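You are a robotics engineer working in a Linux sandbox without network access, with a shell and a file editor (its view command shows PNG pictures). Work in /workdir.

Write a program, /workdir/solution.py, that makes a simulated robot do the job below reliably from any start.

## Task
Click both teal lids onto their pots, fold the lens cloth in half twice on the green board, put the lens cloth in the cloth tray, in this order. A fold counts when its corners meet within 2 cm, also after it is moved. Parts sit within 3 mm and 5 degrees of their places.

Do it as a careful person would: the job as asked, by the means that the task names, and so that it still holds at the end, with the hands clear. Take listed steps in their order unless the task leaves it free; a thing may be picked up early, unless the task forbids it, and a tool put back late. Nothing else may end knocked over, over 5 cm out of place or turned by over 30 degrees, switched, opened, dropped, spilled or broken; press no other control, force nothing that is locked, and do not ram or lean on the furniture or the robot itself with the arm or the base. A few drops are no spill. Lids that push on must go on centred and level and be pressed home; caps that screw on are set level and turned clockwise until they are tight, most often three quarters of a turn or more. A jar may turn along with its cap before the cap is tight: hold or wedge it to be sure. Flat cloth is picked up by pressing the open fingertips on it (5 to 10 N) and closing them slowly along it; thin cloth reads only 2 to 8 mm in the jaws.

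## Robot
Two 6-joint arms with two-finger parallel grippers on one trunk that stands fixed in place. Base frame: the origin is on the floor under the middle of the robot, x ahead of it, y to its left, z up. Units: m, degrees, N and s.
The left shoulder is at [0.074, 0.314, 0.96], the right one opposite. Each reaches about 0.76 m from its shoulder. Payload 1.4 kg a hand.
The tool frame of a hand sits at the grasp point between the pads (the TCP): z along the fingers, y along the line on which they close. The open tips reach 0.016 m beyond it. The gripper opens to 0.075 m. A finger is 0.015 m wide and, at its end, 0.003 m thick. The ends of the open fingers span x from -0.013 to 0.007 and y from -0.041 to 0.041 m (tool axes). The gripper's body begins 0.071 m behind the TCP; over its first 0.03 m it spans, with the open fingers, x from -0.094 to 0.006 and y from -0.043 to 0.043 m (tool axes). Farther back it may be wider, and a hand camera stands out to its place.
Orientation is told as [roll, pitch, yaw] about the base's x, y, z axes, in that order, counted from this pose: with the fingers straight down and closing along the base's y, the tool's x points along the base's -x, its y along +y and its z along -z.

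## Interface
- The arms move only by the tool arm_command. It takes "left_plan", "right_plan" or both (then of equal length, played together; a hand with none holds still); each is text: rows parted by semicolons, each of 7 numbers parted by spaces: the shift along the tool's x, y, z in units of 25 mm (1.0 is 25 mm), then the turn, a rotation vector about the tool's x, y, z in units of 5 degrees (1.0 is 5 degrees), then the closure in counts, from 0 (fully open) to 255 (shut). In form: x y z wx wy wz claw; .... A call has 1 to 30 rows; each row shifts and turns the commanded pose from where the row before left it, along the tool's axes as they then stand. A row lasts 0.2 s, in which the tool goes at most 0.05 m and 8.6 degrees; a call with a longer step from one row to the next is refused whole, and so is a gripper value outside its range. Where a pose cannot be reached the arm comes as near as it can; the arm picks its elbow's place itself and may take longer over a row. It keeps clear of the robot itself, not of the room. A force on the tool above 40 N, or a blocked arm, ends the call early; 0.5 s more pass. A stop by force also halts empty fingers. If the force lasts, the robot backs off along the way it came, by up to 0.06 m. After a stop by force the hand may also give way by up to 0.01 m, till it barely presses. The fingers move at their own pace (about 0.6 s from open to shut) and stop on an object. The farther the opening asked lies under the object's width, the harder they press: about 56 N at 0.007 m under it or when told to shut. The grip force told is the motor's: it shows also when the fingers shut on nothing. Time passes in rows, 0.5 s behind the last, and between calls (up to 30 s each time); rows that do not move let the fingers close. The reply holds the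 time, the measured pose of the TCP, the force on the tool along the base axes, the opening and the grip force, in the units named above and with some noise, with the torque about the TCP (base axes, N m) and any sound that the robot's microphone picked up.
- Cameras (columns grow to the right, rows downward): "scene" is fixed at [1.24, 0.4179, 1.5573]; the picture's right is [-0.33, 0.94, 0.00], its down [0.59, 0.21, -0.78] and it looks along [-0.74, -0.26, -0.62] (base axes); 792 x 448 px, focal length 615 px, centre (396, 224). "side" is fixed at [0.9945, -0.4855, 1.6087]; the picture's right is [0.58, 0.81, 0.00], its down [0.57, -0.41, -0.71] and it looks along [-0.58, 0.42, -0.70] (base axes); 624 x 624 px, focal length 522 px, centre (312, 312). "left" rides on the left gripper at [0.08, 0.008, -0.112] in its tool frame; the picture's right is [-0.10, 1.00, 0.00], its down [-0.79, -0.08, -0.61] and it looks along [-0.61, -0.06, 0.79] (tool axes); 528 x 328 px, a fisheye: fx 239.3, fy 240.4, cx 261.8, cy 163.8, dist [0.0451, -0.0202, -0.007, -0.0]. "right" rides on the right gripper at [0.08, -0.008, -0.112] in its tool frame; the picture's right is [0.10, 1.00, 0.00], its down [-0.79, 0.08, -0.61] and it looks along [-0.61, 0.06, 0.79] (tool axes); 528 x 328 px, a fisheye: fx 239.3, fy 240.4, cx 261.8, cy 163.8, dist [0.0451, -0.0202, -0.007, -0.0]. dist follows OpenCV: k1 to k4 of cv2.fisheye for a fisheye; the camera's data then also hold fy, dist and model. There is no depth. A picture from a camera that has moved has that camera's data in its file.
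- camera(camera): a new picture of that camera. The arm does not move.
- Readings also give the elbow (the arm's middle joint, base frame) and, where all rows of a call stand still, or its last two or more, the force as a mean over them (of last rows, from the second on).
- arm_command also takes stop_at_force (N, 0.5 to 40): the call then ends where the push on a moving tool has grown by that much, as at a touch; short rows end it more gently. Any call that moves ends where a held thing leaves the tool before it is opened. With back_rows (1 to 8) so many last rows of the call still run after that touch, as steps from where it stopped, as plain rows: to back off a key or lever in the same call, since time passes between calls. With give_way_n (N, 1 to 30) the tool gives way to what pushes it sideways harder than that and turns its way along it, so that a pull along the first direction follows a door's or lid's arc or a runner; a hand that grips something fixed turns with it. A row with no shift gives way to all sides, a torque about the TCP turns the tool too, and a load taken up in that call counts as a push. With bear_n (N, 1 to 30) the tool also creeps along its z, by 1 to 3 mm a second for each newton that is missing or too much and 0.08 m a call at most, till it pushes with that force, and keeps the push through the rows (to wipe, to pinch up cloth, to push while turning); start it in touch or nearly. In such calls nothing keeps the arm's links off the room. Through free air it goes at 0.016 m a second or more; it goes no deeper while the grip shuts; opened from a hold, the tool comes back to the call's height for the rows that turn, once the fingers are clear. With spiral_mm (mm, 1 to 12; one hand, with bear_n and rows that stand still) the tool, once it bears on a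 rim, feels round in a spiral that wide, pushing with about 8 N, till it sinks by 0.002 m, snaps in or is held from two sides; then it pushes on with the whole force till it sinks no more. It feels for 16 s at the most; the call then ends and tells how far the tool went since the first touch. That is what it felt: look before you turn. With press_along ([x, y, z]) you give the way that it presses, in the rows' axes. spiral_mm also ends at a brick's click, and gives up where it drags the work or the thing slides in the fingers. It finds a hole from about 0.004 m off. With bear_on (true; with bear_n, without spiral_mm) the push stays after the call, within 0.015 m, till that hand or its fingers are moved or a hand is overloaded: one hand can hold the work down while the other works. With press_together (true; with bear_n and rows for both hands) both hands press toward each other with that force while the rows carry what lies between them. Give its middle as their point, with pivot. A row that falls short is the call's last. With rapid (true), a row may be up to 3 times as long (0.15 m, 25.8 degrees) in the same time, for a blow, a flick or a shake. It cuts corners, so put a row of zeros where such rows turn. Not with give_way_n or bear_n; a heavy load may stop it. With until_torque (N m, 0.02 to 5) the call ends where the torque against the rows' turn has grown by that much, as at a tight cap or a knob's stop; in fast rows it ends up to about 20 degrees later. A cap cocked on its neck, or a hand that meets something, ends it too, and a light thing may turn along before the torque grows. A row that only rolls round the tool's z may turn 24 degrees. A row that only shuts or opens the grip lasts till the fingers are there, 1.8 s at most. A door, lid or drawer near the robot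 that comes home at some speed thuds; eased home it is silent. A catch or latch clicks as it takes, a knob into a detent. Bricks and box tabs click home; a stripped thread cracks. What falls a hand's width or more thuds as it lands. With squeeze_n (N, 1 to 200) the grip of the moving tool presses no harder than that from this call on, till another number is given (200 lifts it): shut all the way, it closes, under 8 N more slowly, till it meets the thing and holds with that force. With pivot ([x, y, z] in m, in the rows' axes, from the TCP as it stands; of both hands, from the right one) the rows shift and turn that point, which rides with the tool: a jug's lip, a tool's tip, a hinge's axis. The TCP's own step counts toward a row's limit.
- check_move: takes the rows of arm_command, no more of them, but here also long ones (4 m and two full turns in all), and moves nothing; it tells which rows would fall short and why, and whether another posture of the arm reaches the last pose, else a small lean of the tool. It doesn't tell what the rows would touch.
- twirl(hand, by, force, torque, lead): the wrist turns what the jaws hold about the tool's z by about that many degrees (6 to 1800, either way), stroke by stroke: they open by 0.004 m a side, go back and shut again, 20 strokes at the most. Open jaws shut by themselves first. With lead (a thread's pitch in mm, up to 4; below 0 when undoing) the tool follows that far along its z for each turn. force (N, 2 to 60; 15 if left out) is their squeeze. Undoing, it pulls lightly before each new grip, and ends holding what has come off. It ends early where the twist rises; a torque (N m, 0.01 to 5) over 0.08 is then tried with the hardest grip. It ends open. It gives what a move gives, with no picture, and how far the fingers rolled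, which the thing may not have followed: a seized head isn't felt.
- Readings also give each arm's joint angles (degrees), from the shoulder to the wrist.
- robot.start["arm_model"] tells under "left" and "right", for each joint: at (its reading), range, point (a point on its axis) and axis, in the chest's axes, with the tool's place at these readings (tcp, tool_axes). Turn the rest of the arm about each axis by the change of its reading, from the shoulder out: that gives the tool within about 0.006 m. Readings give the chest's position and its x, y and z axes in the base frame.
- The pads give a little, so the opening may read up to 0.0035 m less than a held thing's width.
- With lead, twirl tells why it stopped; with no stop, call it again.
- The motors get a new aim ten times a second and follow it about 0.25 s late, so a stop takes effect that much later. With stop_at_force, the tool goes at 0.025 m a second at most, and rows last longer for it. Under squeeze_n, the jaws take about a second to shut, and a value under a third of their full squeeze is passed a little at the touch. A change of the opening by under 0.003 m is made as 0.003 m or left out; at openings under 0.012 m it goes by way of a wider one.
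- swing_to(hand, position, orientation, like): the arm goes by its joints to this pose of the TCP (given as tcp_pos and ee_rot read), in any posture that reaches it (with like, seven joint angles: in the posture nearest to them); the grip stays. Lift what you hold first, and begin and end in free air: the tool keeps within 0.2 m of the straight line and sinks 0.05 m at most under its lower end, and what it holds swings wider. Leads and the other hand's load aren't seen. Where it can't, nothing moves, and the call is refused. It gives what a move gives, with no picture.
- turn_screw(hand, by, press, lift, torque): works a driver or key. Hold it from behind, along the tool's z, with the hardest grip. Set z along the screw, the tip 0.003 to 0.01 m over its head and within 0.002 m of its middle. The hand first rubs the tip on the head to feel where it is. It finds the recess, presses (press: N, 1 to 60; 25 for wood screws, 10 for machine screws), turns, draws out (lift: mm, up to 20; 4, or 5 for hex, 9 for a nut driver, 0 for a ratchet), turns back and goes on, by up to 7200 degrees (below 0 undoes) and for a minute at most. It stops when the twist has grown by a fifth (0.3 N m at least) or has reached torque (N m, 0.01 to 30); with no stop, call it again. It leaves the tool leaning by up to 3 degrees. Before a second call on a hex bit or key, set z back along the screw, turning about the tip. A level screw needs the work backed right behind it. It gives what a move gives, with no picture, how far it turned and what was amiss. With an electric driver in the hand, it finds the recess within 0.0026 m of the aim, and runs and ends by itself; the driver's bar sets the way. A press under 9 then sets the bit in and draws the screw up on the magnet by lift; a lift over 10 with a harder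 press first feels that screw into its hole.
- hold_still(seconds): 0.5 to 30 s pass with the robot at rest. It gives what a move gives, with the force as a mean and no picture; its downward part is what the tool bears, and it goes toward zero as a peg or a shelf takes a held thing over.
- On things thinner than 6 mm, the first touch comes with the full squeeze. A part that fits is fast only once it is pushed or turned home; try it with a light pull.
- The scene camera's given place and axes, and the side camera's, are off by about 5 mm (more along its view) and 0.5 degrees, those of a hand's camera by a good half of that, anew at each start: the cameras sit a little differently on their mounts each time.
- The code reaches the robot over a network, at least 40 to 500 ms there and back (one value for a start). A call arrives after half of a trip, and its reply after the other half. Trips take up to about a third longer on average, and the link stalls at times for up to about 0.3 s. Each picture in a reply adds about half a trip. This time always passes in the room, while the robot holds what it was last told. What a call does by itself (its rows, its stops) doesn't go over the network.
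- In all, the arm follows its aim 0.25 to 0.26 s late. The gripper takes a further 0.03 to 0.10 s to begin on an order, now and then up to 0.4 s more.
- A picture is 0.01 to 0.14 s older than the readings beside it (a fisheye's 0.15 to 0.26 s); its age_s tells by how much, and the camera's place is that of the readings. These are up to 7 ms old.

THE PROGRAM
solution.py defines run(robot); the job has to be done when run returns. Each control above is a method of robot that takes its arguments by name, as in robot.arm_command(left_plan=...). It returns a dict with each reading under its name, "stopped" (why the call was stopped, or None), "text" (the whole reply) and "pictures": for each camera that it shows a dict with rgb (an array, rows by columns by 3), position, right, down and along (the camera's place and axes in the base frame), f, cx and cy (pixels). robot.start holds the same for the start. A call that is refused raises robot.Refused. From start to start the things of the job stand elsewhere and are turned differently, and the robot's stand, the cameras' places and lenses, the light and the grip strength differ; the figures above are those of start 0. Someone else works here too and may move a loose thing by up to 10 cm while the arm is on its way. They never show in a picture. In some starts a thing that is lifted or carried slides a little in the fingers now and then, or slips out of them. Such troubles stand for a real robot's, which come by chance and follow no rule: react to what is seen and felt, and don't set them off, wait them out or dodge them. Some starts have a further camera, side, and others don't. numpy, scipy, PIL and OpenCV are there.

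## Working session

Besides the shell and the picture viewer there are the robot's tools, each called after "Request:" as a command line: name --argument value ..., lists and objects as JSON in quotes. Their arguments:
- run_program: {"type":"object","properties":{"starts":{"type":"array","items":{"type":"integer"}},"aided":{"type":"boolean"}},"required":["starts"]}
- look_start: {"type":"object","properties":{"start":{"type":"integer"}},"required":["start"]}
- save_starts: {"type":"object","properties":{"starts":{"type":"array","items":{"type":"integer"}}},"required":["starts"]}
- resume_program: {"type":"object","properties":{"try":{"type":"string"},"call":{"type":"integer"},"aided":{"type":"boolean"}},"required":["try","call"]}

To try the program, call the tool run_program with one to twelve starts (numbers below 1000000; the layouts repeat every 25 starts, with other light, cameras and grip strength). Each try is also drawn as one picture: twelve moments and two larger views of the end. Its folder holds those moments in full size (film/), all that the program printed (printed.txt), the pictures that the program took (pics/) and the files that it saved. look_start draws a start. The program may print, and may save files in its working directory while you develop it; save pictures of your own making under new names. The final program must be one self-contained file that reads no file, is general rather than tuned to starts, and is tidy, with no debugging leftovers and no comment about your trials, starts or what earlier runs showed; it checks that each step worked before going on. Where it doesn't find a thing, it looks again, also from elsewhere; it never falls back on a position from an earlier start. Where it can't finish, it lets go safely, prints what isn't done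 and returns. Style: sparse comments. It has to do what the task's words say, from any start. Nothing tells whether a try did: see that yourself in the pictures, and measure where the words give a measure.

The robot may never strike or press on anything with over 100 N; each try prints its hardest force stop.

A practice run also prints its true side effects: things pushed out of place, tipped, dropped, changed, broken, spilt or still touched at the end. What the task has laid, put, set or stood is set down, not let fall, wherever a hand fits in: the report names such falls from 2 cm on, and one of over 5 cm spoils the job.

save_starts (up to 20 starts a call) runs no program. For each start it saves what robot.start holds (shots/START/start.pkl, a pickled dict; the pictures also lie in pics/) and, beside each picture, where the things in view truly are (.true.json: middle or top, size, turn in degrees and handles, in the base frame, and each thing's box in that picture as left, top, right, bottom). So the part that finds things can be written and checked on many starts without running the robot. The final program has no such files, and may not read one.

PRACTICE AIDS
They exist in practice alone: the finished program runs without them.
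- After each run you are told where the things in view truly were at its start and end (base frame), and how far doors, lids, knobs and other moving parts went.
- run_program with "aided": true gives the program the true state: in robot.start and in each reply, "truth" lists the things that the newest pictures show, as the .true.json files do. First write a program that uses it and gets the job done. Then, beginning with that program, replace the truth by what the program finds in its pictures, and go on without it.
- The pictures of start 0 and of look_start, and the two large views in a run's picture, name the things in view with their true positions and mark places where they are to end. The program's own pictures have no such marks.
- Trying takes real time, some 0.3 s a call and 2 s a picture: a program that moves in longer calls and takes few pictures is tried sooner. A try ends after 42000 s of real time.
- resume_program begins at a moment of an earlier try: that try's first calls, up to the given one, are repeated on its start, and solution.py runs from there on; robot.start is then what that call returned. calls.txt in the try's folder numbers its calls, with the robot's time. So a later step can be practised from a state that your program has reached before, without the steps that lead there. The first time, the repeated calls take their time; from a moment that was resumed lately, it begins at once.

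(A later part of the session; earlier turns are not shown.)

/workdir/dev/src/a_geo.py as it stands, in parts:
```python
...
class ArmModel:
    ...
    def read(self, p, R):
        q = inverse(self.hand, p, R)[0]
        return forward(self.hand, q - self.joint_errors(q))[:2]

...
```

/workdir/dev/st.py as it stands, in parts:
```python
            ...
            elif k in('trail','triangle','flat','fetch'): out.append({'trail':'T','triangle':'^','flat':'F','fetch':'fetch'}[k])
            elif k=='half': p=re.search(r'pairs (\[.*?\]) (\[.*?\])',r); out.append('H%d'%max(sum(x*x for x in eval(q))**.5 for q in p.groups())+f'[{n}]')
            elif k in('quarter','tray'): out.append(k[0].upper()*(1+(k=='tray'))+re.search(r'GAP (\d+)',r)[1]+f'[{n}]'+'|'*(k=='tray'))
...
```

```bash
cd /workdir/dev; ./x 'LIMIT=arms.robot.t+260; cl.low=.025*(int(run_key())%2); guarded(cl.run)'; python3 - <<'EOF'
s=open('/workdir/dev/st.py').read()
s=s.replace("elif k=='half':","elif k=='CRASH': out.append('CRASH')\n            elif k=='layed': out.append('l')\n            elif k=='half':")
open('/workdir/dev/st.py','w').write(s)
EOF
```

```text
built
```

Request:
run_program --starts '[0,2,3,4,7,10,12,15,17,20,21,23]' --aided true

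```text
start 0: the program ran to its end; ended at 354 s after 195 calls; force stops 0; side effects: none; picture: runs/130_start0/film.png
truly, at the start (base frame, m): lens pad holder middle [0.554, 0.279, 0.774], turned -89.0 degrees; teal lid middle [0.434, 0.369, 0.756], turned -79.0 degrees; teal lid middle [0.454, 0.281, 0.756], turned -73.0 degrees; lens cloth middle [0.469, -0.308, 0.77], its own corners [[0.567, -0.278, 0.751], [0.519, -0.367, 0.751], [0.489, -0.356, 0.781], [0.36, -0.224, 0.751]], 30% lying open; green board top [0.494, -0.007, 0.762], turned -92.0 degrees; cloth tray top [0.45, 0.581, 0.754], turned -89.0 degrees; green board middle [0.494, -0.007, 0.756], turned -92.0 degrees; cloth tray middle [0.45, 0.581, 0.76], turned -89.0 degrees
truly, at the end (base frame, m): lens pad holder middle [0.554, 0.279, 0.774], turned -89.0 degrees; teal lid middle [0.434, 0.369, 0.756], turned -79.0 degrees; teal lid middle [0.454, 0.281, 0.756], turned -73.0 degrees; lens cloth middle [0.462, 0.572, 0.766], its own corners [[0.537, 0.653, 0.759], [0.498, 0.612, 0.756], [0.373, 0.468, 0.755], [0.505, 0.657, 0.757]], 28% lying open; green board top [0.494, -0.004, 0.762], turned -93.0 degrees; cloth tray top [0.45, 0.581, 0.754], turned -89.0 degrees; antistatic bag middle [0.38, -0.56, 0.761], turned -100.0 degrees; cloth tray middle [0.45, 0.581, 0.76], turned -89.0 degrees; grey instrument box middle [0.215, -0.725, 0.845], turned -86.0 degrees; antistatic bag middle [0.55, -0.535, 0.77], turned -78.0 degrees; stubby power driver middle [0.493, -0.675, 0.772], turned -28.0 degrees; capacitor middle [0.664, -0.379, 0.77], turned -82.0 degrees; relay middle [0.649, -0.296, 0.765], turned -82.0 degrees; terminal block middle [0.657, -0.338,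 0.76], turned -82.0 degrees

start 2: the program ran to its end; ended at 339 s after 158 calls; force stops 0; side effects: none; picture: runs/130_start2/film.png
truly, at the start (base frame, m): lens pad holder middle [0.572, 0.31, 0.774], turned 7.0 degrees; teal lid middle [0.448, 0.355, 0.756], turned -97.0 degrees; teal lid middle [0.429, 0.282, 0.756], turned -96.0 degrees; lens cloth middle [0.476, -0.309, 0.769], its own corners [[0.568, -0.243, 0.757], [0.55, -0.348, 0.751], [0.53, -0.355, 0.769], [0.346, -0.274, 0.753]], 29% lying open; green board top [0.541, 0.052, 0.762], turned -89.0 degrees; cloth tray top [0.47, 0.565, 0.754], turned -73.0 degrees; cloth tray middle [0.47, 0.565, 0.76], turned -73.0 degrees; green board middle [0.541, 0.052, 0.756], turned -89.0 degrees
truly, at the end (base frame, m): lens pad holder middle [0.572, 0.31, 0.774], turned 7.0 degrees; teal lid middle [0.448, 0.355, 0.756], turned -97.0 degrees; teal lid middle [0.429, 0.282, 0.756], turned -96.0 degrees; lens cloth middle [0.489, -0.201, 0.769], its own corners [[0.445, -0.084, 0.772], [0.434, -0.321, 0.751], [0.502, -0.168, 0.767], [0.545, -0.058, 0.77]], 33% lying open; green board top [0.541, 0.052, 0.762], turned -89.0 degrees; cloth tray top [0.47, 0.565, 0.754], turned -73.0 degrees; antistatic bag middle [0.38, -0.56, 0.761], turned -100.0 degrees; cloth tray middle [0.47, 0.565, 0.76], turned -73.0 degrees; grey instrument box middle [0.215, -0.725, 0.845], turned -86.0 degrees; antistatic bag middle [0.55, -0.535, 0.77], turned -78.0 degrees; stubby power driver middle [0.493, -0.675, 0.772], turned -28.0 degrees; capacitor middle [0.664, -0.379, 0.77], turned -82.0 degrees; relay middle [0.649, -0.296, 0.765], turned -82.0 degrees; terminal block middle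 [0.657, -0.338, 0.76], turned -82.0 degrees

start 3: the program ran to its end; ended at 339 s after 183 calls; force stops 0; side effects: none; picture: runs/130_start3/film.png
truly, at the start (base frame, m): lens pad holder middle [0.497, 0.203, 0.774], turned -100.0 degrees; teal lid middle [0.386, 0.254, 0.756], turned -82.0 degrees; teal lid middle [0.368, 0.176, 0.756], turned -77.0 degrees; lens cloth middle [0.407, -0.404, 0.773], its own corners [[0.504, -0.349, 0.755], [0.487, -0.452, 0.751], [0.443, -0.432, 0.76], [0.308, -0.344, 0.751]], 25% lying open; green board top [0.461, -0.084, 0.762], turned -91.0 degrees; cloth tray top [0.391, 0.478, 0.754], turned -93.0 degrees; cloth tray middle [0.391, 0.478, 0.76], turned -93.0 degrees; green board middle [0.461, -0.084, 0.756], turned -91.0 degrees; memory chip middle [0.604, 0.594, 0.757], turned -90.0 degrees; microchip middle [0.604, 0.646, 0.757], turned -90.0 degrees
truly, at the end (base frame, m): lens pad holder middle [0.497, 0.203, 0.774], turned -100.0 degrees; teal lid middle [0.386, 0.254, 0.756], turned -82.0 degrees; teal lid middle [0.368, 0.176, 0.756], turned -77.0 degrees; lens cloth middle [0.412, 0.468, 0.765], its own corners [[0.511, 0.531, 0.755], [0.461, 0.477, 0.755], [0.492, 0.516, 0.77], [0.498, 0.528, 0.757]], 23% lying open; green board top [0.461, -0.083, 0.762], turned -91.0 degrees; cloth tray top [0.4, 0.478, 0.754], turned -93.0 degrees; cloth tray middle [0.4, 0.478, 0.76], turned -93.0 degrees; antistatic bag middle [0.33, -0.66, 0.761], turned -100.0 degrees; antistatic bag middle [0.5, -0.635, 0.77], turned -78.0 degrees; relay middle [0.599, -0.396, 0.765], turned -82.0 degrees; capacitor middle [0.614, -0.479, 0.77], turned -82.0 degrees; open parts tray middle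 [0.625, -0.435, 0.767], turned -82.0 degrees; relay middle [0.635, -0.391, 0.765], turned -82.0 degrees; terminal block middle [0.639, -0.433, 0.76], turned -82.0 degrees; green board middle [0.461, -0.083, 0.756], turned -91.0 degrees; capacitor middle [0.647, -0.474, 0.77], turned -82.0 degrees

start 4: the program ran to its end; ended at 344 s after 192 calls; force stops 0; side effects: none; picture: runs/130_start4/film.png
truly, at the start (base frame, m): lens pad holder middle [0.509, 0.213, 0.774], turned 112.0 degrees; teal lid middle [0.382, 0.276, 0.756], turned -100.0 degrees; teal lid middle [0.393, 0.153, 0.756], turned -74.0 degrees; lens cloth middle [0.418, -0.41, 0.772], its own corners [[0.516, -0.393, 0.751], [0.463, -0.47, 0.752], [0.437, -0.455, 0.792], [0.312, -0.302, 0.751]], 30% lying open; green board top [0.468, -0.102, 0.762], turned -84.0 degrees; cloth tray top [0.385, 0.45, 0.754], turned -92.0 degrees; cloth tray middle [0.385, 0.45, 0.76], turned -92.0 degrees; green board middle [0.468, -0.102, 0.756], turned -84.0 degrees; memory chip middle [0.604, 0.594, 0.757], turned -90.0 degrees; microchip middle [0.604, 0.646, 0.757], turned -90.0 degrees
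truly, at the end (base frame, m): lens pad holder middle [0.509, 0.213, 0.774], turned 112.0 degrees; teal lid middle [0.382, 0.276, 0.756], turned -100.0 degrees; teal lid middle [0.393, 0.153, 0.756], turned -74.0 degrees; lens cloth middle [0.359, 0.454, 0.764], its own corners [[0.374, 0.519, 0.755], [0.393, 0.453, 0.754], [0.453, 0.507, 0.76], [0.448, 0.525, 0.755]], 22% lying open; green board top [0.468, -0.1, 0.762], turned -84.0 degrees; cloth tray top [0.385, 0.45, 0.754], turned -92.0 degrees; cloth tray middle [0.385, 0.45, 0.76], turned -92.0 degrees; antistatic bag middle [0.33, -0.66, 0.761], turned -100.0 degrees; relay middle [0.599, -0.396, 0.765], turned -82.0 degrees; antistatic bag middle [0.5, -0.635, 0.77], turned -78.0 degrees; terminal block middle [0.607, -0.438, 0.76], turned -82.0 degrees; capacitor middle [0.614, -0.479, 0.77], turned -82.0 degrees; open parts tray middle [0.625, -0.435, 0.767], turned -82.0 degrees; relay middle [0.635, -0.391, 0.765], turned -82.0 degrees; green board middle [0.468, -0.1, 0.756], turned -84.0 degrees; terminal block middle [0.639, -0.433, 0.76], turned -82.0 degrees

start 7: the program ran to its end; ended at 343 s after 177 calls; force stops 0; side effects: none; picture: runs/130_start7/film.png
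truly, at the start (base frame, m): lens pad holder middle [0.591, 0.16, 0.774], turned -89.0 degrees; teal lid middle [0.484, 0.226, 0.756], turned -87.0 degrees; teal lid middle [0.505, 0.114, 0.756], turned -105.0 degrees; lens cloth middle [0.495, -0.408, 0.77], its own corners [[0.592, -0.36, 0.753], [0.571, -0.466, 0.751], [0.52, -0.526, 0.751], [0.403, -0.349, 0.751]], 31% lying open; green board top [0.566, -0.145, 0.762], turned -93.0 degrees; cloth tray top [0.532, 0.411, 0.754], turned -98.0 degrees; green board middle [0.566, -0.145, 0.756], turned -93.0 degrees; cloth tray middle [0.532, 0.411, 0.76], turned -98.0 degrees
truly, at the end (base frame, m): lens pad holder middle [0.591, 0.16, 0.774], turned -89.0 degrees; teal lid middle [0.484, 0.226, 0.756], turned -87.0 degrees; teal lid middle [0.477, 0.16, 0.756], turned -113.0 degrees; lens cloth middle [0.469, -0.168, 0.768], its own corners [[0.546, -0.301, 0.763], [0.433, -0.267, 0.772], [0.364, 0.0, 0.751], [0.632, -0.052, 0.766]], 67% lying open; green board top [0.566, -0.145, 0.762], turned -93.0 degrees; cloth tray top [0.532, 0.411, 0.754], turned -98.0 degrees; cloth tray middle [0.532, 0.411, 0.76], turned -98.0 degrees; antistatic bag middle [0.43, -0.71, 0.761], turned -100.0 degrees

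start 10: the program ran to its end; ended at 326 s after 150 calls; force stops 0; side effects: none; picture: runs/130_start10/film.png
truly, at the start (base frame, m): lens pad holder middle [0.533, 0.321, 0.774], turned -93.0 degrees; teal lid middle [0.433, 0.363, 0.756], turned -96.0 degrees; teal lid middle [0.431, 0.28, 0.756], turned -88.0 degrees; lens cloth middle [0.483, -0.276, 0.771], its own corners [[0.595, -0.248, 0.755], [0.543, -0.323, 0.751], [0.503, -0.309, 0.784], [0.399, -0.207, 0.751]], 24% lying open; green board top [0.5, 0.039, 0.762], turned -93.0 degrees; cloth tray top [0.473, 0.544, 0.754], turned -93.0 degrees; green board middle [0.5, 0.039, 0.756], turned -93.0 degrees; cloth tray middle [0.473, 0.544, 0.76], turned -93.0 degrees
truly, at the end (base frame, m): lens pad holder middle [0.533, 0.321, 0.774], turned -93.0 degrees; teal lid middle [0.433, 0.363, 0.756], turned -96.0 degrees; teal lid middle [0.431, 0.28, 0.756], turned -88.0 degrees; lens cloth middle [0.442, -0.15, 0.769], its own corners [[0.418, -0.333, 0.768], [0.411, -0.067, 0.763], [0.432, 0.021, 0.763], [0.451, -0.16, 0.751]], 32% lying open; green board top [0.5, 0.039, 0.762], turned -93.0 degrees; cloth tray top [0.473, 0.544, 0.754], turned -93.0 degrees; antistatic bag middle [0.38, -0.56, 0.761], turned -100.0 degrees; cloth tray middle [0.473, 0.544, 0.76], turned -93.0 degrees; grey instrument box middle [0.215, -0.725, 0.845], turned -86.0 degrees; antistatic bag middle [0.55, -0.535, 0.77], turned -78.0 degrees; stubby power driver middle [0.493, -0.675, 0.772], turned -28.0 degrees; capacitor middle [0.664, -0.379, 0.77], turned -82.0 degrees; relay middle [0.649, -0.296, 0.765], turned -82.0 degrees; terminal block middle [0.657, -0.338, 0.76], turned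 -82.0 degrees

start 12: the program ran to its end; ended at 326 s after 181 calls; force stops 0; side effects: none; picture: runs/130_start12/film.png
truly, at the start (base frame, m): lens pad holder middle [0.552, 0.231, 0.774], turned -78.0 degrees; teal lid middle [0.455, 0.271, 0.756], turned -86.0 degrees; teal lid middle [0.425, 0.176, 0.756], turned -93.0 degrees; lens cloth middle [0.48, -0.369, 0.771], its own corners [[0.58, -0.324, 0.772], [0.554, -0.421, 0.751], [0.51, -0.39, 0.765], [0.357, -0.313, 0.753]], 27% lying open; green board top [0.511, -0.067, 0.762], turned -97.0 degrees; cloth tray top [0.45, 0.444, 0.754], turned -92.0 degrees; cloth tray middle [0.45, 0.444, 0.76], turned -92.0 degrees; green board middle [0.511, -0.067, 0.756], turned -97.0 degrees
truly, at the end (base frame, m): lens pad holder middle [0.552, 0.231, 0.774], turned -78.0 degrees; teal lid middle [0.455, 0.271, 0.756], turned -86.0 degrees; teal lid middle [0.425, 0.176, 0.756], turned -93.0 degrees; lens cloth middle [0.462, 0.437, 0.763], its own corners [[0.527, 0.519, 0.757], [0.535, 0.525, 0.757], [0.528, 0.49, 0.759], [0.512, 0.514, 0.76]], 24% lying open; green board top [0.511, -0.066, 0.762], turned -97.0 degrees; cloth tray top [0.45, 0.444, 0.754], turned -92.0 degrees; cloth tray middle [0.45, 0.444, 0.76], turned -92.0 degrees; antistatic bag middle [0.38, -0.66, 0.761], turned -100.0 degrees; antistatic bag middle [0.55, -0.635, 0.77], turned -78.0 degrees; relay middle [0.649, -0.396, 0.765], turned -82.0 degrees; terminal block middle [0.657, -0.438, 0.76], turned -82.0 degrees

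start 15: the program ran to its end; ended at 309 s after 179 calls; force stops 0; side effects: none; picture: runs/130_start15/film.png
truly, at the start (base frame, m): lens pad holder middle [0.625, 0.175, 0.774], turned -124.0 degrees; teal lid middle [0.493, 0.21, 0.756], turned -78.0 degrees; teal lid middle [0.496, 0.124, 0.756], turned -116.0 degrees; lens cloth middle [0.484, -0.417, 0.768], its own corners [[0.585, -0.372, 0.754], [0.545, -0.48, 0.751], [0.49, -0.46, 0.78], [0.359, -0.347, 0.751]], 31% lying open; green board top [0.561, -0.125, 0.762], turned -90.0 degrees; cloth tray top [0.52, 0.414, 0.754], turned -92.0 degrees; cloth tray middle [0.52, 0.414, 0.76], turned -92.0 degrees; green board middle [0.561, -0.125, 0.756], turned -90.0 degrees
truly, at the end (base frame, m): lens pad holder middle [0.625, 0.175, 0.774], turned -124.0 degrees; teal lid middle [0.493, 0.21, 0.756], turned -78.0 degrees; teal lid middle [0.496, 0.124, 0.756], turned -116.0 degrees; lens cloth middle [0.472, 0.367, 0.768], its own corners [[0.492, 0.256, 0.751], [0.445, 0.238, 0.754], [0.597, 0.424, 0.776], [0.616, 0.423, 0.755]], 35% lying open; green board top [0.561, -0.124, 0.762], turned -90.0 degrees; cloth tray top [0.523, 0.414, 0.754], turned -92.0 degrees; cloth tray middle [0.523, 0.414, 0.76], turned -92.0 degrees; antistatic bag middle [0.43, -0.71, 0.761], turned -100.0 degrees

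start 17: the program ran to its end; ended at 301 s after 109 calls; force stops 0; side effects: none; picture: runs/130_start17/film.png
truly, at the start (base frame, m): lens pad holder middle [0.617, 0.142, 0.774], turned 6.0 degrees; teal lid middle [0.499, 0.18, 0.756], turned -89.0 degrees; teal lid middle [0.469, 0.089, 0.756], turned -84.0 degrees; lens cloth middle [0.556, -0.477, 0.769], its own corners [[0.655, -0.427, 0.755], [0.643, -0.528, 0.751], [0.567, -0.592, 0.78], [0.479, -0.406, 0.751]], 30% lying open; green board top [0.567, -0.198, 0.762], turned -96.0 degrees; cloth tray top [0.539, 0.358, 0.754], turned -86.0 degrees; cloth tray middle [0.539, 0.358, 0.76], turned -86.0 degrees; green board middle [0.567, -0.198, 0.756], turned -96.0 degrees
truly, at the end (base frame, m): lens pad holder middle [0.617, 0.142, 0.774], turned 6.0 degrees; teal lid middle [0.499, 0.18, 0.756], turned -89.0 degrees; teal lid middle [0.469, 0.089, 0.756], turned -84.0 degrees; lens cloth middle [0.454, -0.271, 0.778], its own corners [[0.503, -0.207, 0.779], [0.447, -0.114, 0.773], [0.467, -0.193, 0.804], [0.411, -0.42, 0.751]], 28% lying open; green board top [0.567, -0.198, 0.762], turned -96.0 degrees; cloth tray top [0.539, 0.358, 0.754], turned -86.0 degrees; cloth tray middle [0.539, 0.358, 0.76], turned -86.0 degrees; green board middle [0.567, -0.198, 0.756], turned -96.0 degrees

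start 20: the program ran to its end; ended at 289 s after 175 calls; force stops 0; side effects: none; picture: runs/130_start20/film.png
truly, at the start (base frame, m): lens pad holder middle [0.555, 0.238, 0.774], turned -90.0 degrees; teal lid middle [0.425, 0.248, 0.756], turned -89.0 degrees; teal lid middle [0.451, 0.178, 0.756], turned -94.0 degrees; lens cloth middle [0.459, -0.35, 0.768], its own corners [[0.558, -0.321, 0.76], [0.531, -0.405, 0.751], [0.473, -0.389, 0.785], [0.388, -0.283, 0.751]], 27% lying open; green board top [0.52, -0.065, 0.762], turned -95.0 degrees; cloth tray top [0.465, 0.473, 0.754], turned -84.0 degrees; cloth tray middle [0.465, 0.473, 0.76], turned -84.0 degrees; green board middle [0.52, -0.065, 0.756], turned -95.0 degrees
truly, at the end (base frame, m): lens pad holder middle [0.555, 0.238, 0.774], turned -90.0 degrees; teal lid middle [0.425, 0.248, 0.756], turned -89.0 degrees; teal lid middle [0.451, 0.178, 0.756], turned -94.0 degrees; lens cloth middle [0.464, 0.479, 0.765], its own corners [[0.528, 0.578, 0.755], [0.41, 0.511, 0.757], [0.517, 0.564, 0.764], [0.521, 0.574, 0.756]], 24% lying open; green board top [0.52, -0.064, 0.762], turned -96.0 degrees; cloth tray top [0.465, 0.473, 0.754], turned -84.0 degrees; cloth tray middle [0.465, 0.473, 0.76], turned -84.0 degrees; antistatic bag middle [0.38, -0.66, 0.761], turned -100.0 degrees; antistatic bag middle [0.55, -0.635, 0.77], turned -78.0 degrees; relay middle [0.649, -0.396, 0.765], turned -82.0 degrees

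start 21: the program ran to its end; ended at 346 s after 193 calls; force stops 0; side effects: none; picture: runs/130_start21/film.png
truly, at the start (base frame, m): lens pad holder middle [0.592, 0.104, 0.774], turned -84.0 degrees; teal lid middle [0.48, 0.151, 0.756], turned -83.0 degrees; teal lid middle [0.494, 0.071, 0.756], turned -98.0 degrees; lens cloth middle [0.509, -0.508, 0.771], its own corners [[0.616, -0.493, 0.759], [0.571, -0.564, 0.751], [0.506, -0.561, 0.781], [0.426, -0.425, 0.751]], 29% lying open; green board top [0.546, -0.179, 0.762], turned -93.0 degrees; cloth tray top [0.546, 0.337, 0.754], turned -92.0 degrees; cloth tray middle [0.546, 0.337, 0.76], turned -92.0 degrees; green board middle [0.546, -0.179, 0.756], turned -93.0 degrees
truly, at the end (base frame, m): lens pad holder middle [0.592, 0.104, 0.774], turned -84.0 degrees; teal lid middle [0.48, 0.151, 0.756], turned -83.0 degrees; teal lid middle [0.494, 0.071, 0.756], turned -98.0 degrees; lens cloth middle [0.552, 0.322, 0.764], its own corners [[0.628, 0.395, 0.757], [0.631, 0.398, 0.756], [0.623, 0.359, 0.765], [0.623, 0.376, 0.769]], 24% lying open; green board top [0.546, -0.176, 0.762], turned -93.0 degrees; cloth tray top [0.546, 0.337, 0.754], turned -92.0 degrees; cloth tray middle [0.546, 0.337, 0.76], turned -92.0 degrees; green board middle [0.546, -0.176, 0.756], turned -93.0 degrees

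start 23: the program ran to its end; ended at 288 s after 153 calls; force stops 0; side effects: none; picture: runs/130_start23/film.png
truly, at the start (base frame, m): lens pad holder middle [0.493, 0.167, 0.774], turned -91.0 degrees; teal lid middle [0.407, 0.211, 0.756], turned -84.0 degrees; teal lid middle [0.38, 0.118, 0.756], turned -95.0 degrees; lens cloth middle [0.415, -0.444, 0.767], its own corners [[0.524, -0.422, 0.752], [0.455, -0.5, 0.752], [0.433, -0.473, 0.78], [0.354, -0.338, 0.751]], 28% lying open; green board top [0.446, -0.136, 0.762], turned -90.0 degrees; cloth tray top [0.4, 0.384, 0.754], turned -89.0 degrees; cloth tray middle [0.4, 0.384, 0.76], turned -89.0 degrees; green board middle [0.446, -0.136, 0.756], turned -90.0 degrees; memory chip middle [0.604, 0.544, 0.757], turned -90.0 degrees; microchip middle [0.604, 0.596, 0.757], turned -90.0 degrees; chip tray middle [0.62, 0.57, 0.753], turned -90.0 degrees; memory chip middle [0.636, 0.57, 0.757], turned -90.0 degrees
truly, at the end (base frame, m): lens pad holder middle [0.493, 0.167, 0.774], turned -91.0 degrees; teal lid middle [0.407, 0.211, 0.756], turned -84.0 degrees; teal lid middle [0.38, 0.118, 0.756], turned -95.0 degrees; lens cloth middle [0.402, -0.145, 0.764], its own corners [[0.289, 0.01, 0.774], [0.556, 0.002, 0.763], [0.544, -0.312, 0.763], [0.279, -0.28, 0.769]], 86% lying open; green board top [0.446, -0.136, 0.762], turned -90.0 degrees; cloth tray top [0.4, 0.384, 0.754], turned -89.0 degrees; cloth tray middle [0.4, 0.384, 0.76], turned -89.0 degrees; relay middle [0.599, -0.446, 0.765], turned -82.0 degrees; green board middle [0.446, -0.136, 0.756], turned -90.0 degrees; antistatic bag middle [0.33, -0.71, 0.761], turned -100.0 degrees; terminal block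 middle [0.607, -0.488, 0.76], turned -82.0 degrees; relay middle [0.635, -0.441, 0.765], turned -82.0 degrees; capacitor middle [0.614, -0.529, 0.77], turned -82.0 degrees; open parts tray middle [0.625, -0.485, 0.767], turned -82.0 degrees; antistatic bag middle [0.5, -0.685, 0.77], turned -78.0 degrees; terminal block middle [0.639, -0.483, 0.76], turned -82.0 degrees
```

```bash
cd /workdir/dev; python3 st.py - 130
```

```text
Traceback (most recent call last):
  File "/workdir/dev/st.py", line 19, in <module>
    elif k in('quarter','tray'): out.append(k[0].upper()*(1+(k=='tray'))+re.search(r'GAP (\d+)',r)[1]+f'[{n}]'+'|'*(k=='tray'))
                                                                         ~~~~~~~~~~~~~~~~~~~~~~~~~^^^
TypeError: 'NoneType' object is not subscriptable
```

```bash
cd /workdir/dev; cat st.py; ls; wc -l src/*.py; cat x
```

```text
import sys,glob,re
for a in sys.argv[2:]:
  for f in sorted(glob.glob(f'/workdir/runs/{int(a):03}_start*/notes.txt'),key=lambda f:int(f.split('start')[1].split('/')[0].split('_')[0])):
    s=f.split('start')[1].split('/')[0]; L=open(f).read().splitlines()
    if sys.argv[1]=='-':
        out=[]
        for l in L:
            m=re.match(r'\[(\d+)\] t(\d+) +(\w+)(.*)',l)
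            if not m: continue
            n,t,k,r=m.groups()
            if k=='lids': out.append(f'lids@{t}'+('' if len(re.findall(r'79[67]\], 0',r))==2 else '!!'))
            elif k=='calibrated' and 'False' in r: out.append('CAL!!')
            elif k=='SLIP': out.append(f'X[{n}]'+r.split('[[')[0].strip().replace('the cloth ','')[:22]+'|')
            elif k=='pinch': out.append('p' if float(r.split()[-1])>.0005 else 'm')
            elif k in('trail','triangle','flat','fetch'): out.append({'trail':'T','triangle':'^','flat':'F','fetch':'fetch'}[k])
            elif k=='CRASH': out.append('CRASH')
            elif k=='layed': out.append('l')
            elif k=='half': p=re.search(r'pairs (\[.*?\]) (\[.*?\])',r); out.append('H%d'%max(sum(x*x for x in eval(q))**.5 for q in p.groups())+f'[{n}]')
            elif k in('quarter','tray'): out.append(k[0].upper()*(1+(k=='tray'))+re.search(r'GAP (\d+)',r)[1]+f'[{n}]'+'|'*(k=='tray'))
        print(f'{s:>4}',re.sub(r'(?<=[pmT^F]) (?=[pmT^F]\b|[T^] )','',' '.join(out)),'t',L[-1].split()[1] if L else '')
    else:
        for l in L:
            if re.search(sys.argv[1],l): print(f'{int(a)}_{s}',l[:230])
b
build.sh
c1.png
c2.png
cal
cal.pkl
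cal1.py
cal2.py
col1.py
crop.py
crops.py
dl.py
lg.py
loc
r.sh
s1.png
s2.png
sheet.py
show.py
src
st.py
sub.py
t1.py
t10.py
t11.py
t12.py
t13.py
t14.py
t15.py
t16.py
t17.py
t2.py
t20.py
t21.py
t22.py
t23.py
t24.py
t25.py
t26.py
t27.py
t28.py
t29.py
t3.py
t30.py
t31.py
t32.py
t33.py
t34.py
t4.py
t40.py
t5.py
t50.py
t51.py
t52.py
t53.py
t6.py
t7.py
t8.py
t9.py
top.py
truths.py
v.py
x
z.py
zz.py
   328 src/a_geo.py
   266 src/b_robot.py
    81 src/base0.py
   363 src/c_lids.py
   346 src/c_old3.py
    28 src/cam0.py
    95 src/d_old2.py
   121 src/d_old4.py
   126 src/d_see.py
    81 src/dbg.py
    60 src/dbg_old2.py
    10 src/e_a.py
     7 src/e_b.py
    10 src/e_c.py
    17 src/e_cal.py
     9 src/e_cal2.py
    15 src/e_d.py
     5 src/e_d2.py
     5 src/e_l.py
    19 src/e_l2.py
     3 src/e_p.py
   104 src/e_p0.py
   171 src/e_q.py
   220 src/e_q_old.py
     7 src/e_s.py
     8 src/e_t.py
   473 src/f_cloth.py
   181 src/f_old.py
   230 src/f_old2.py
   401 src/f_old3.py
   451 src/f_old4.py
   441 src/f_old5.py
   446 src/f_old6.py
   388 src/g_s.py
    17 src/g_t1.py
    21 src/g_var.py
    47 src/x_util.py
  5601 total
#!/bin/bash
cd /workdir/dev; printf 'def run(robot):\n    global LIMIT\n    arms,board=begin(robot); cl=Cloth(arms,board); %s\n' "$1" > src/e_p.py; ./b $2 e_p.py
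```

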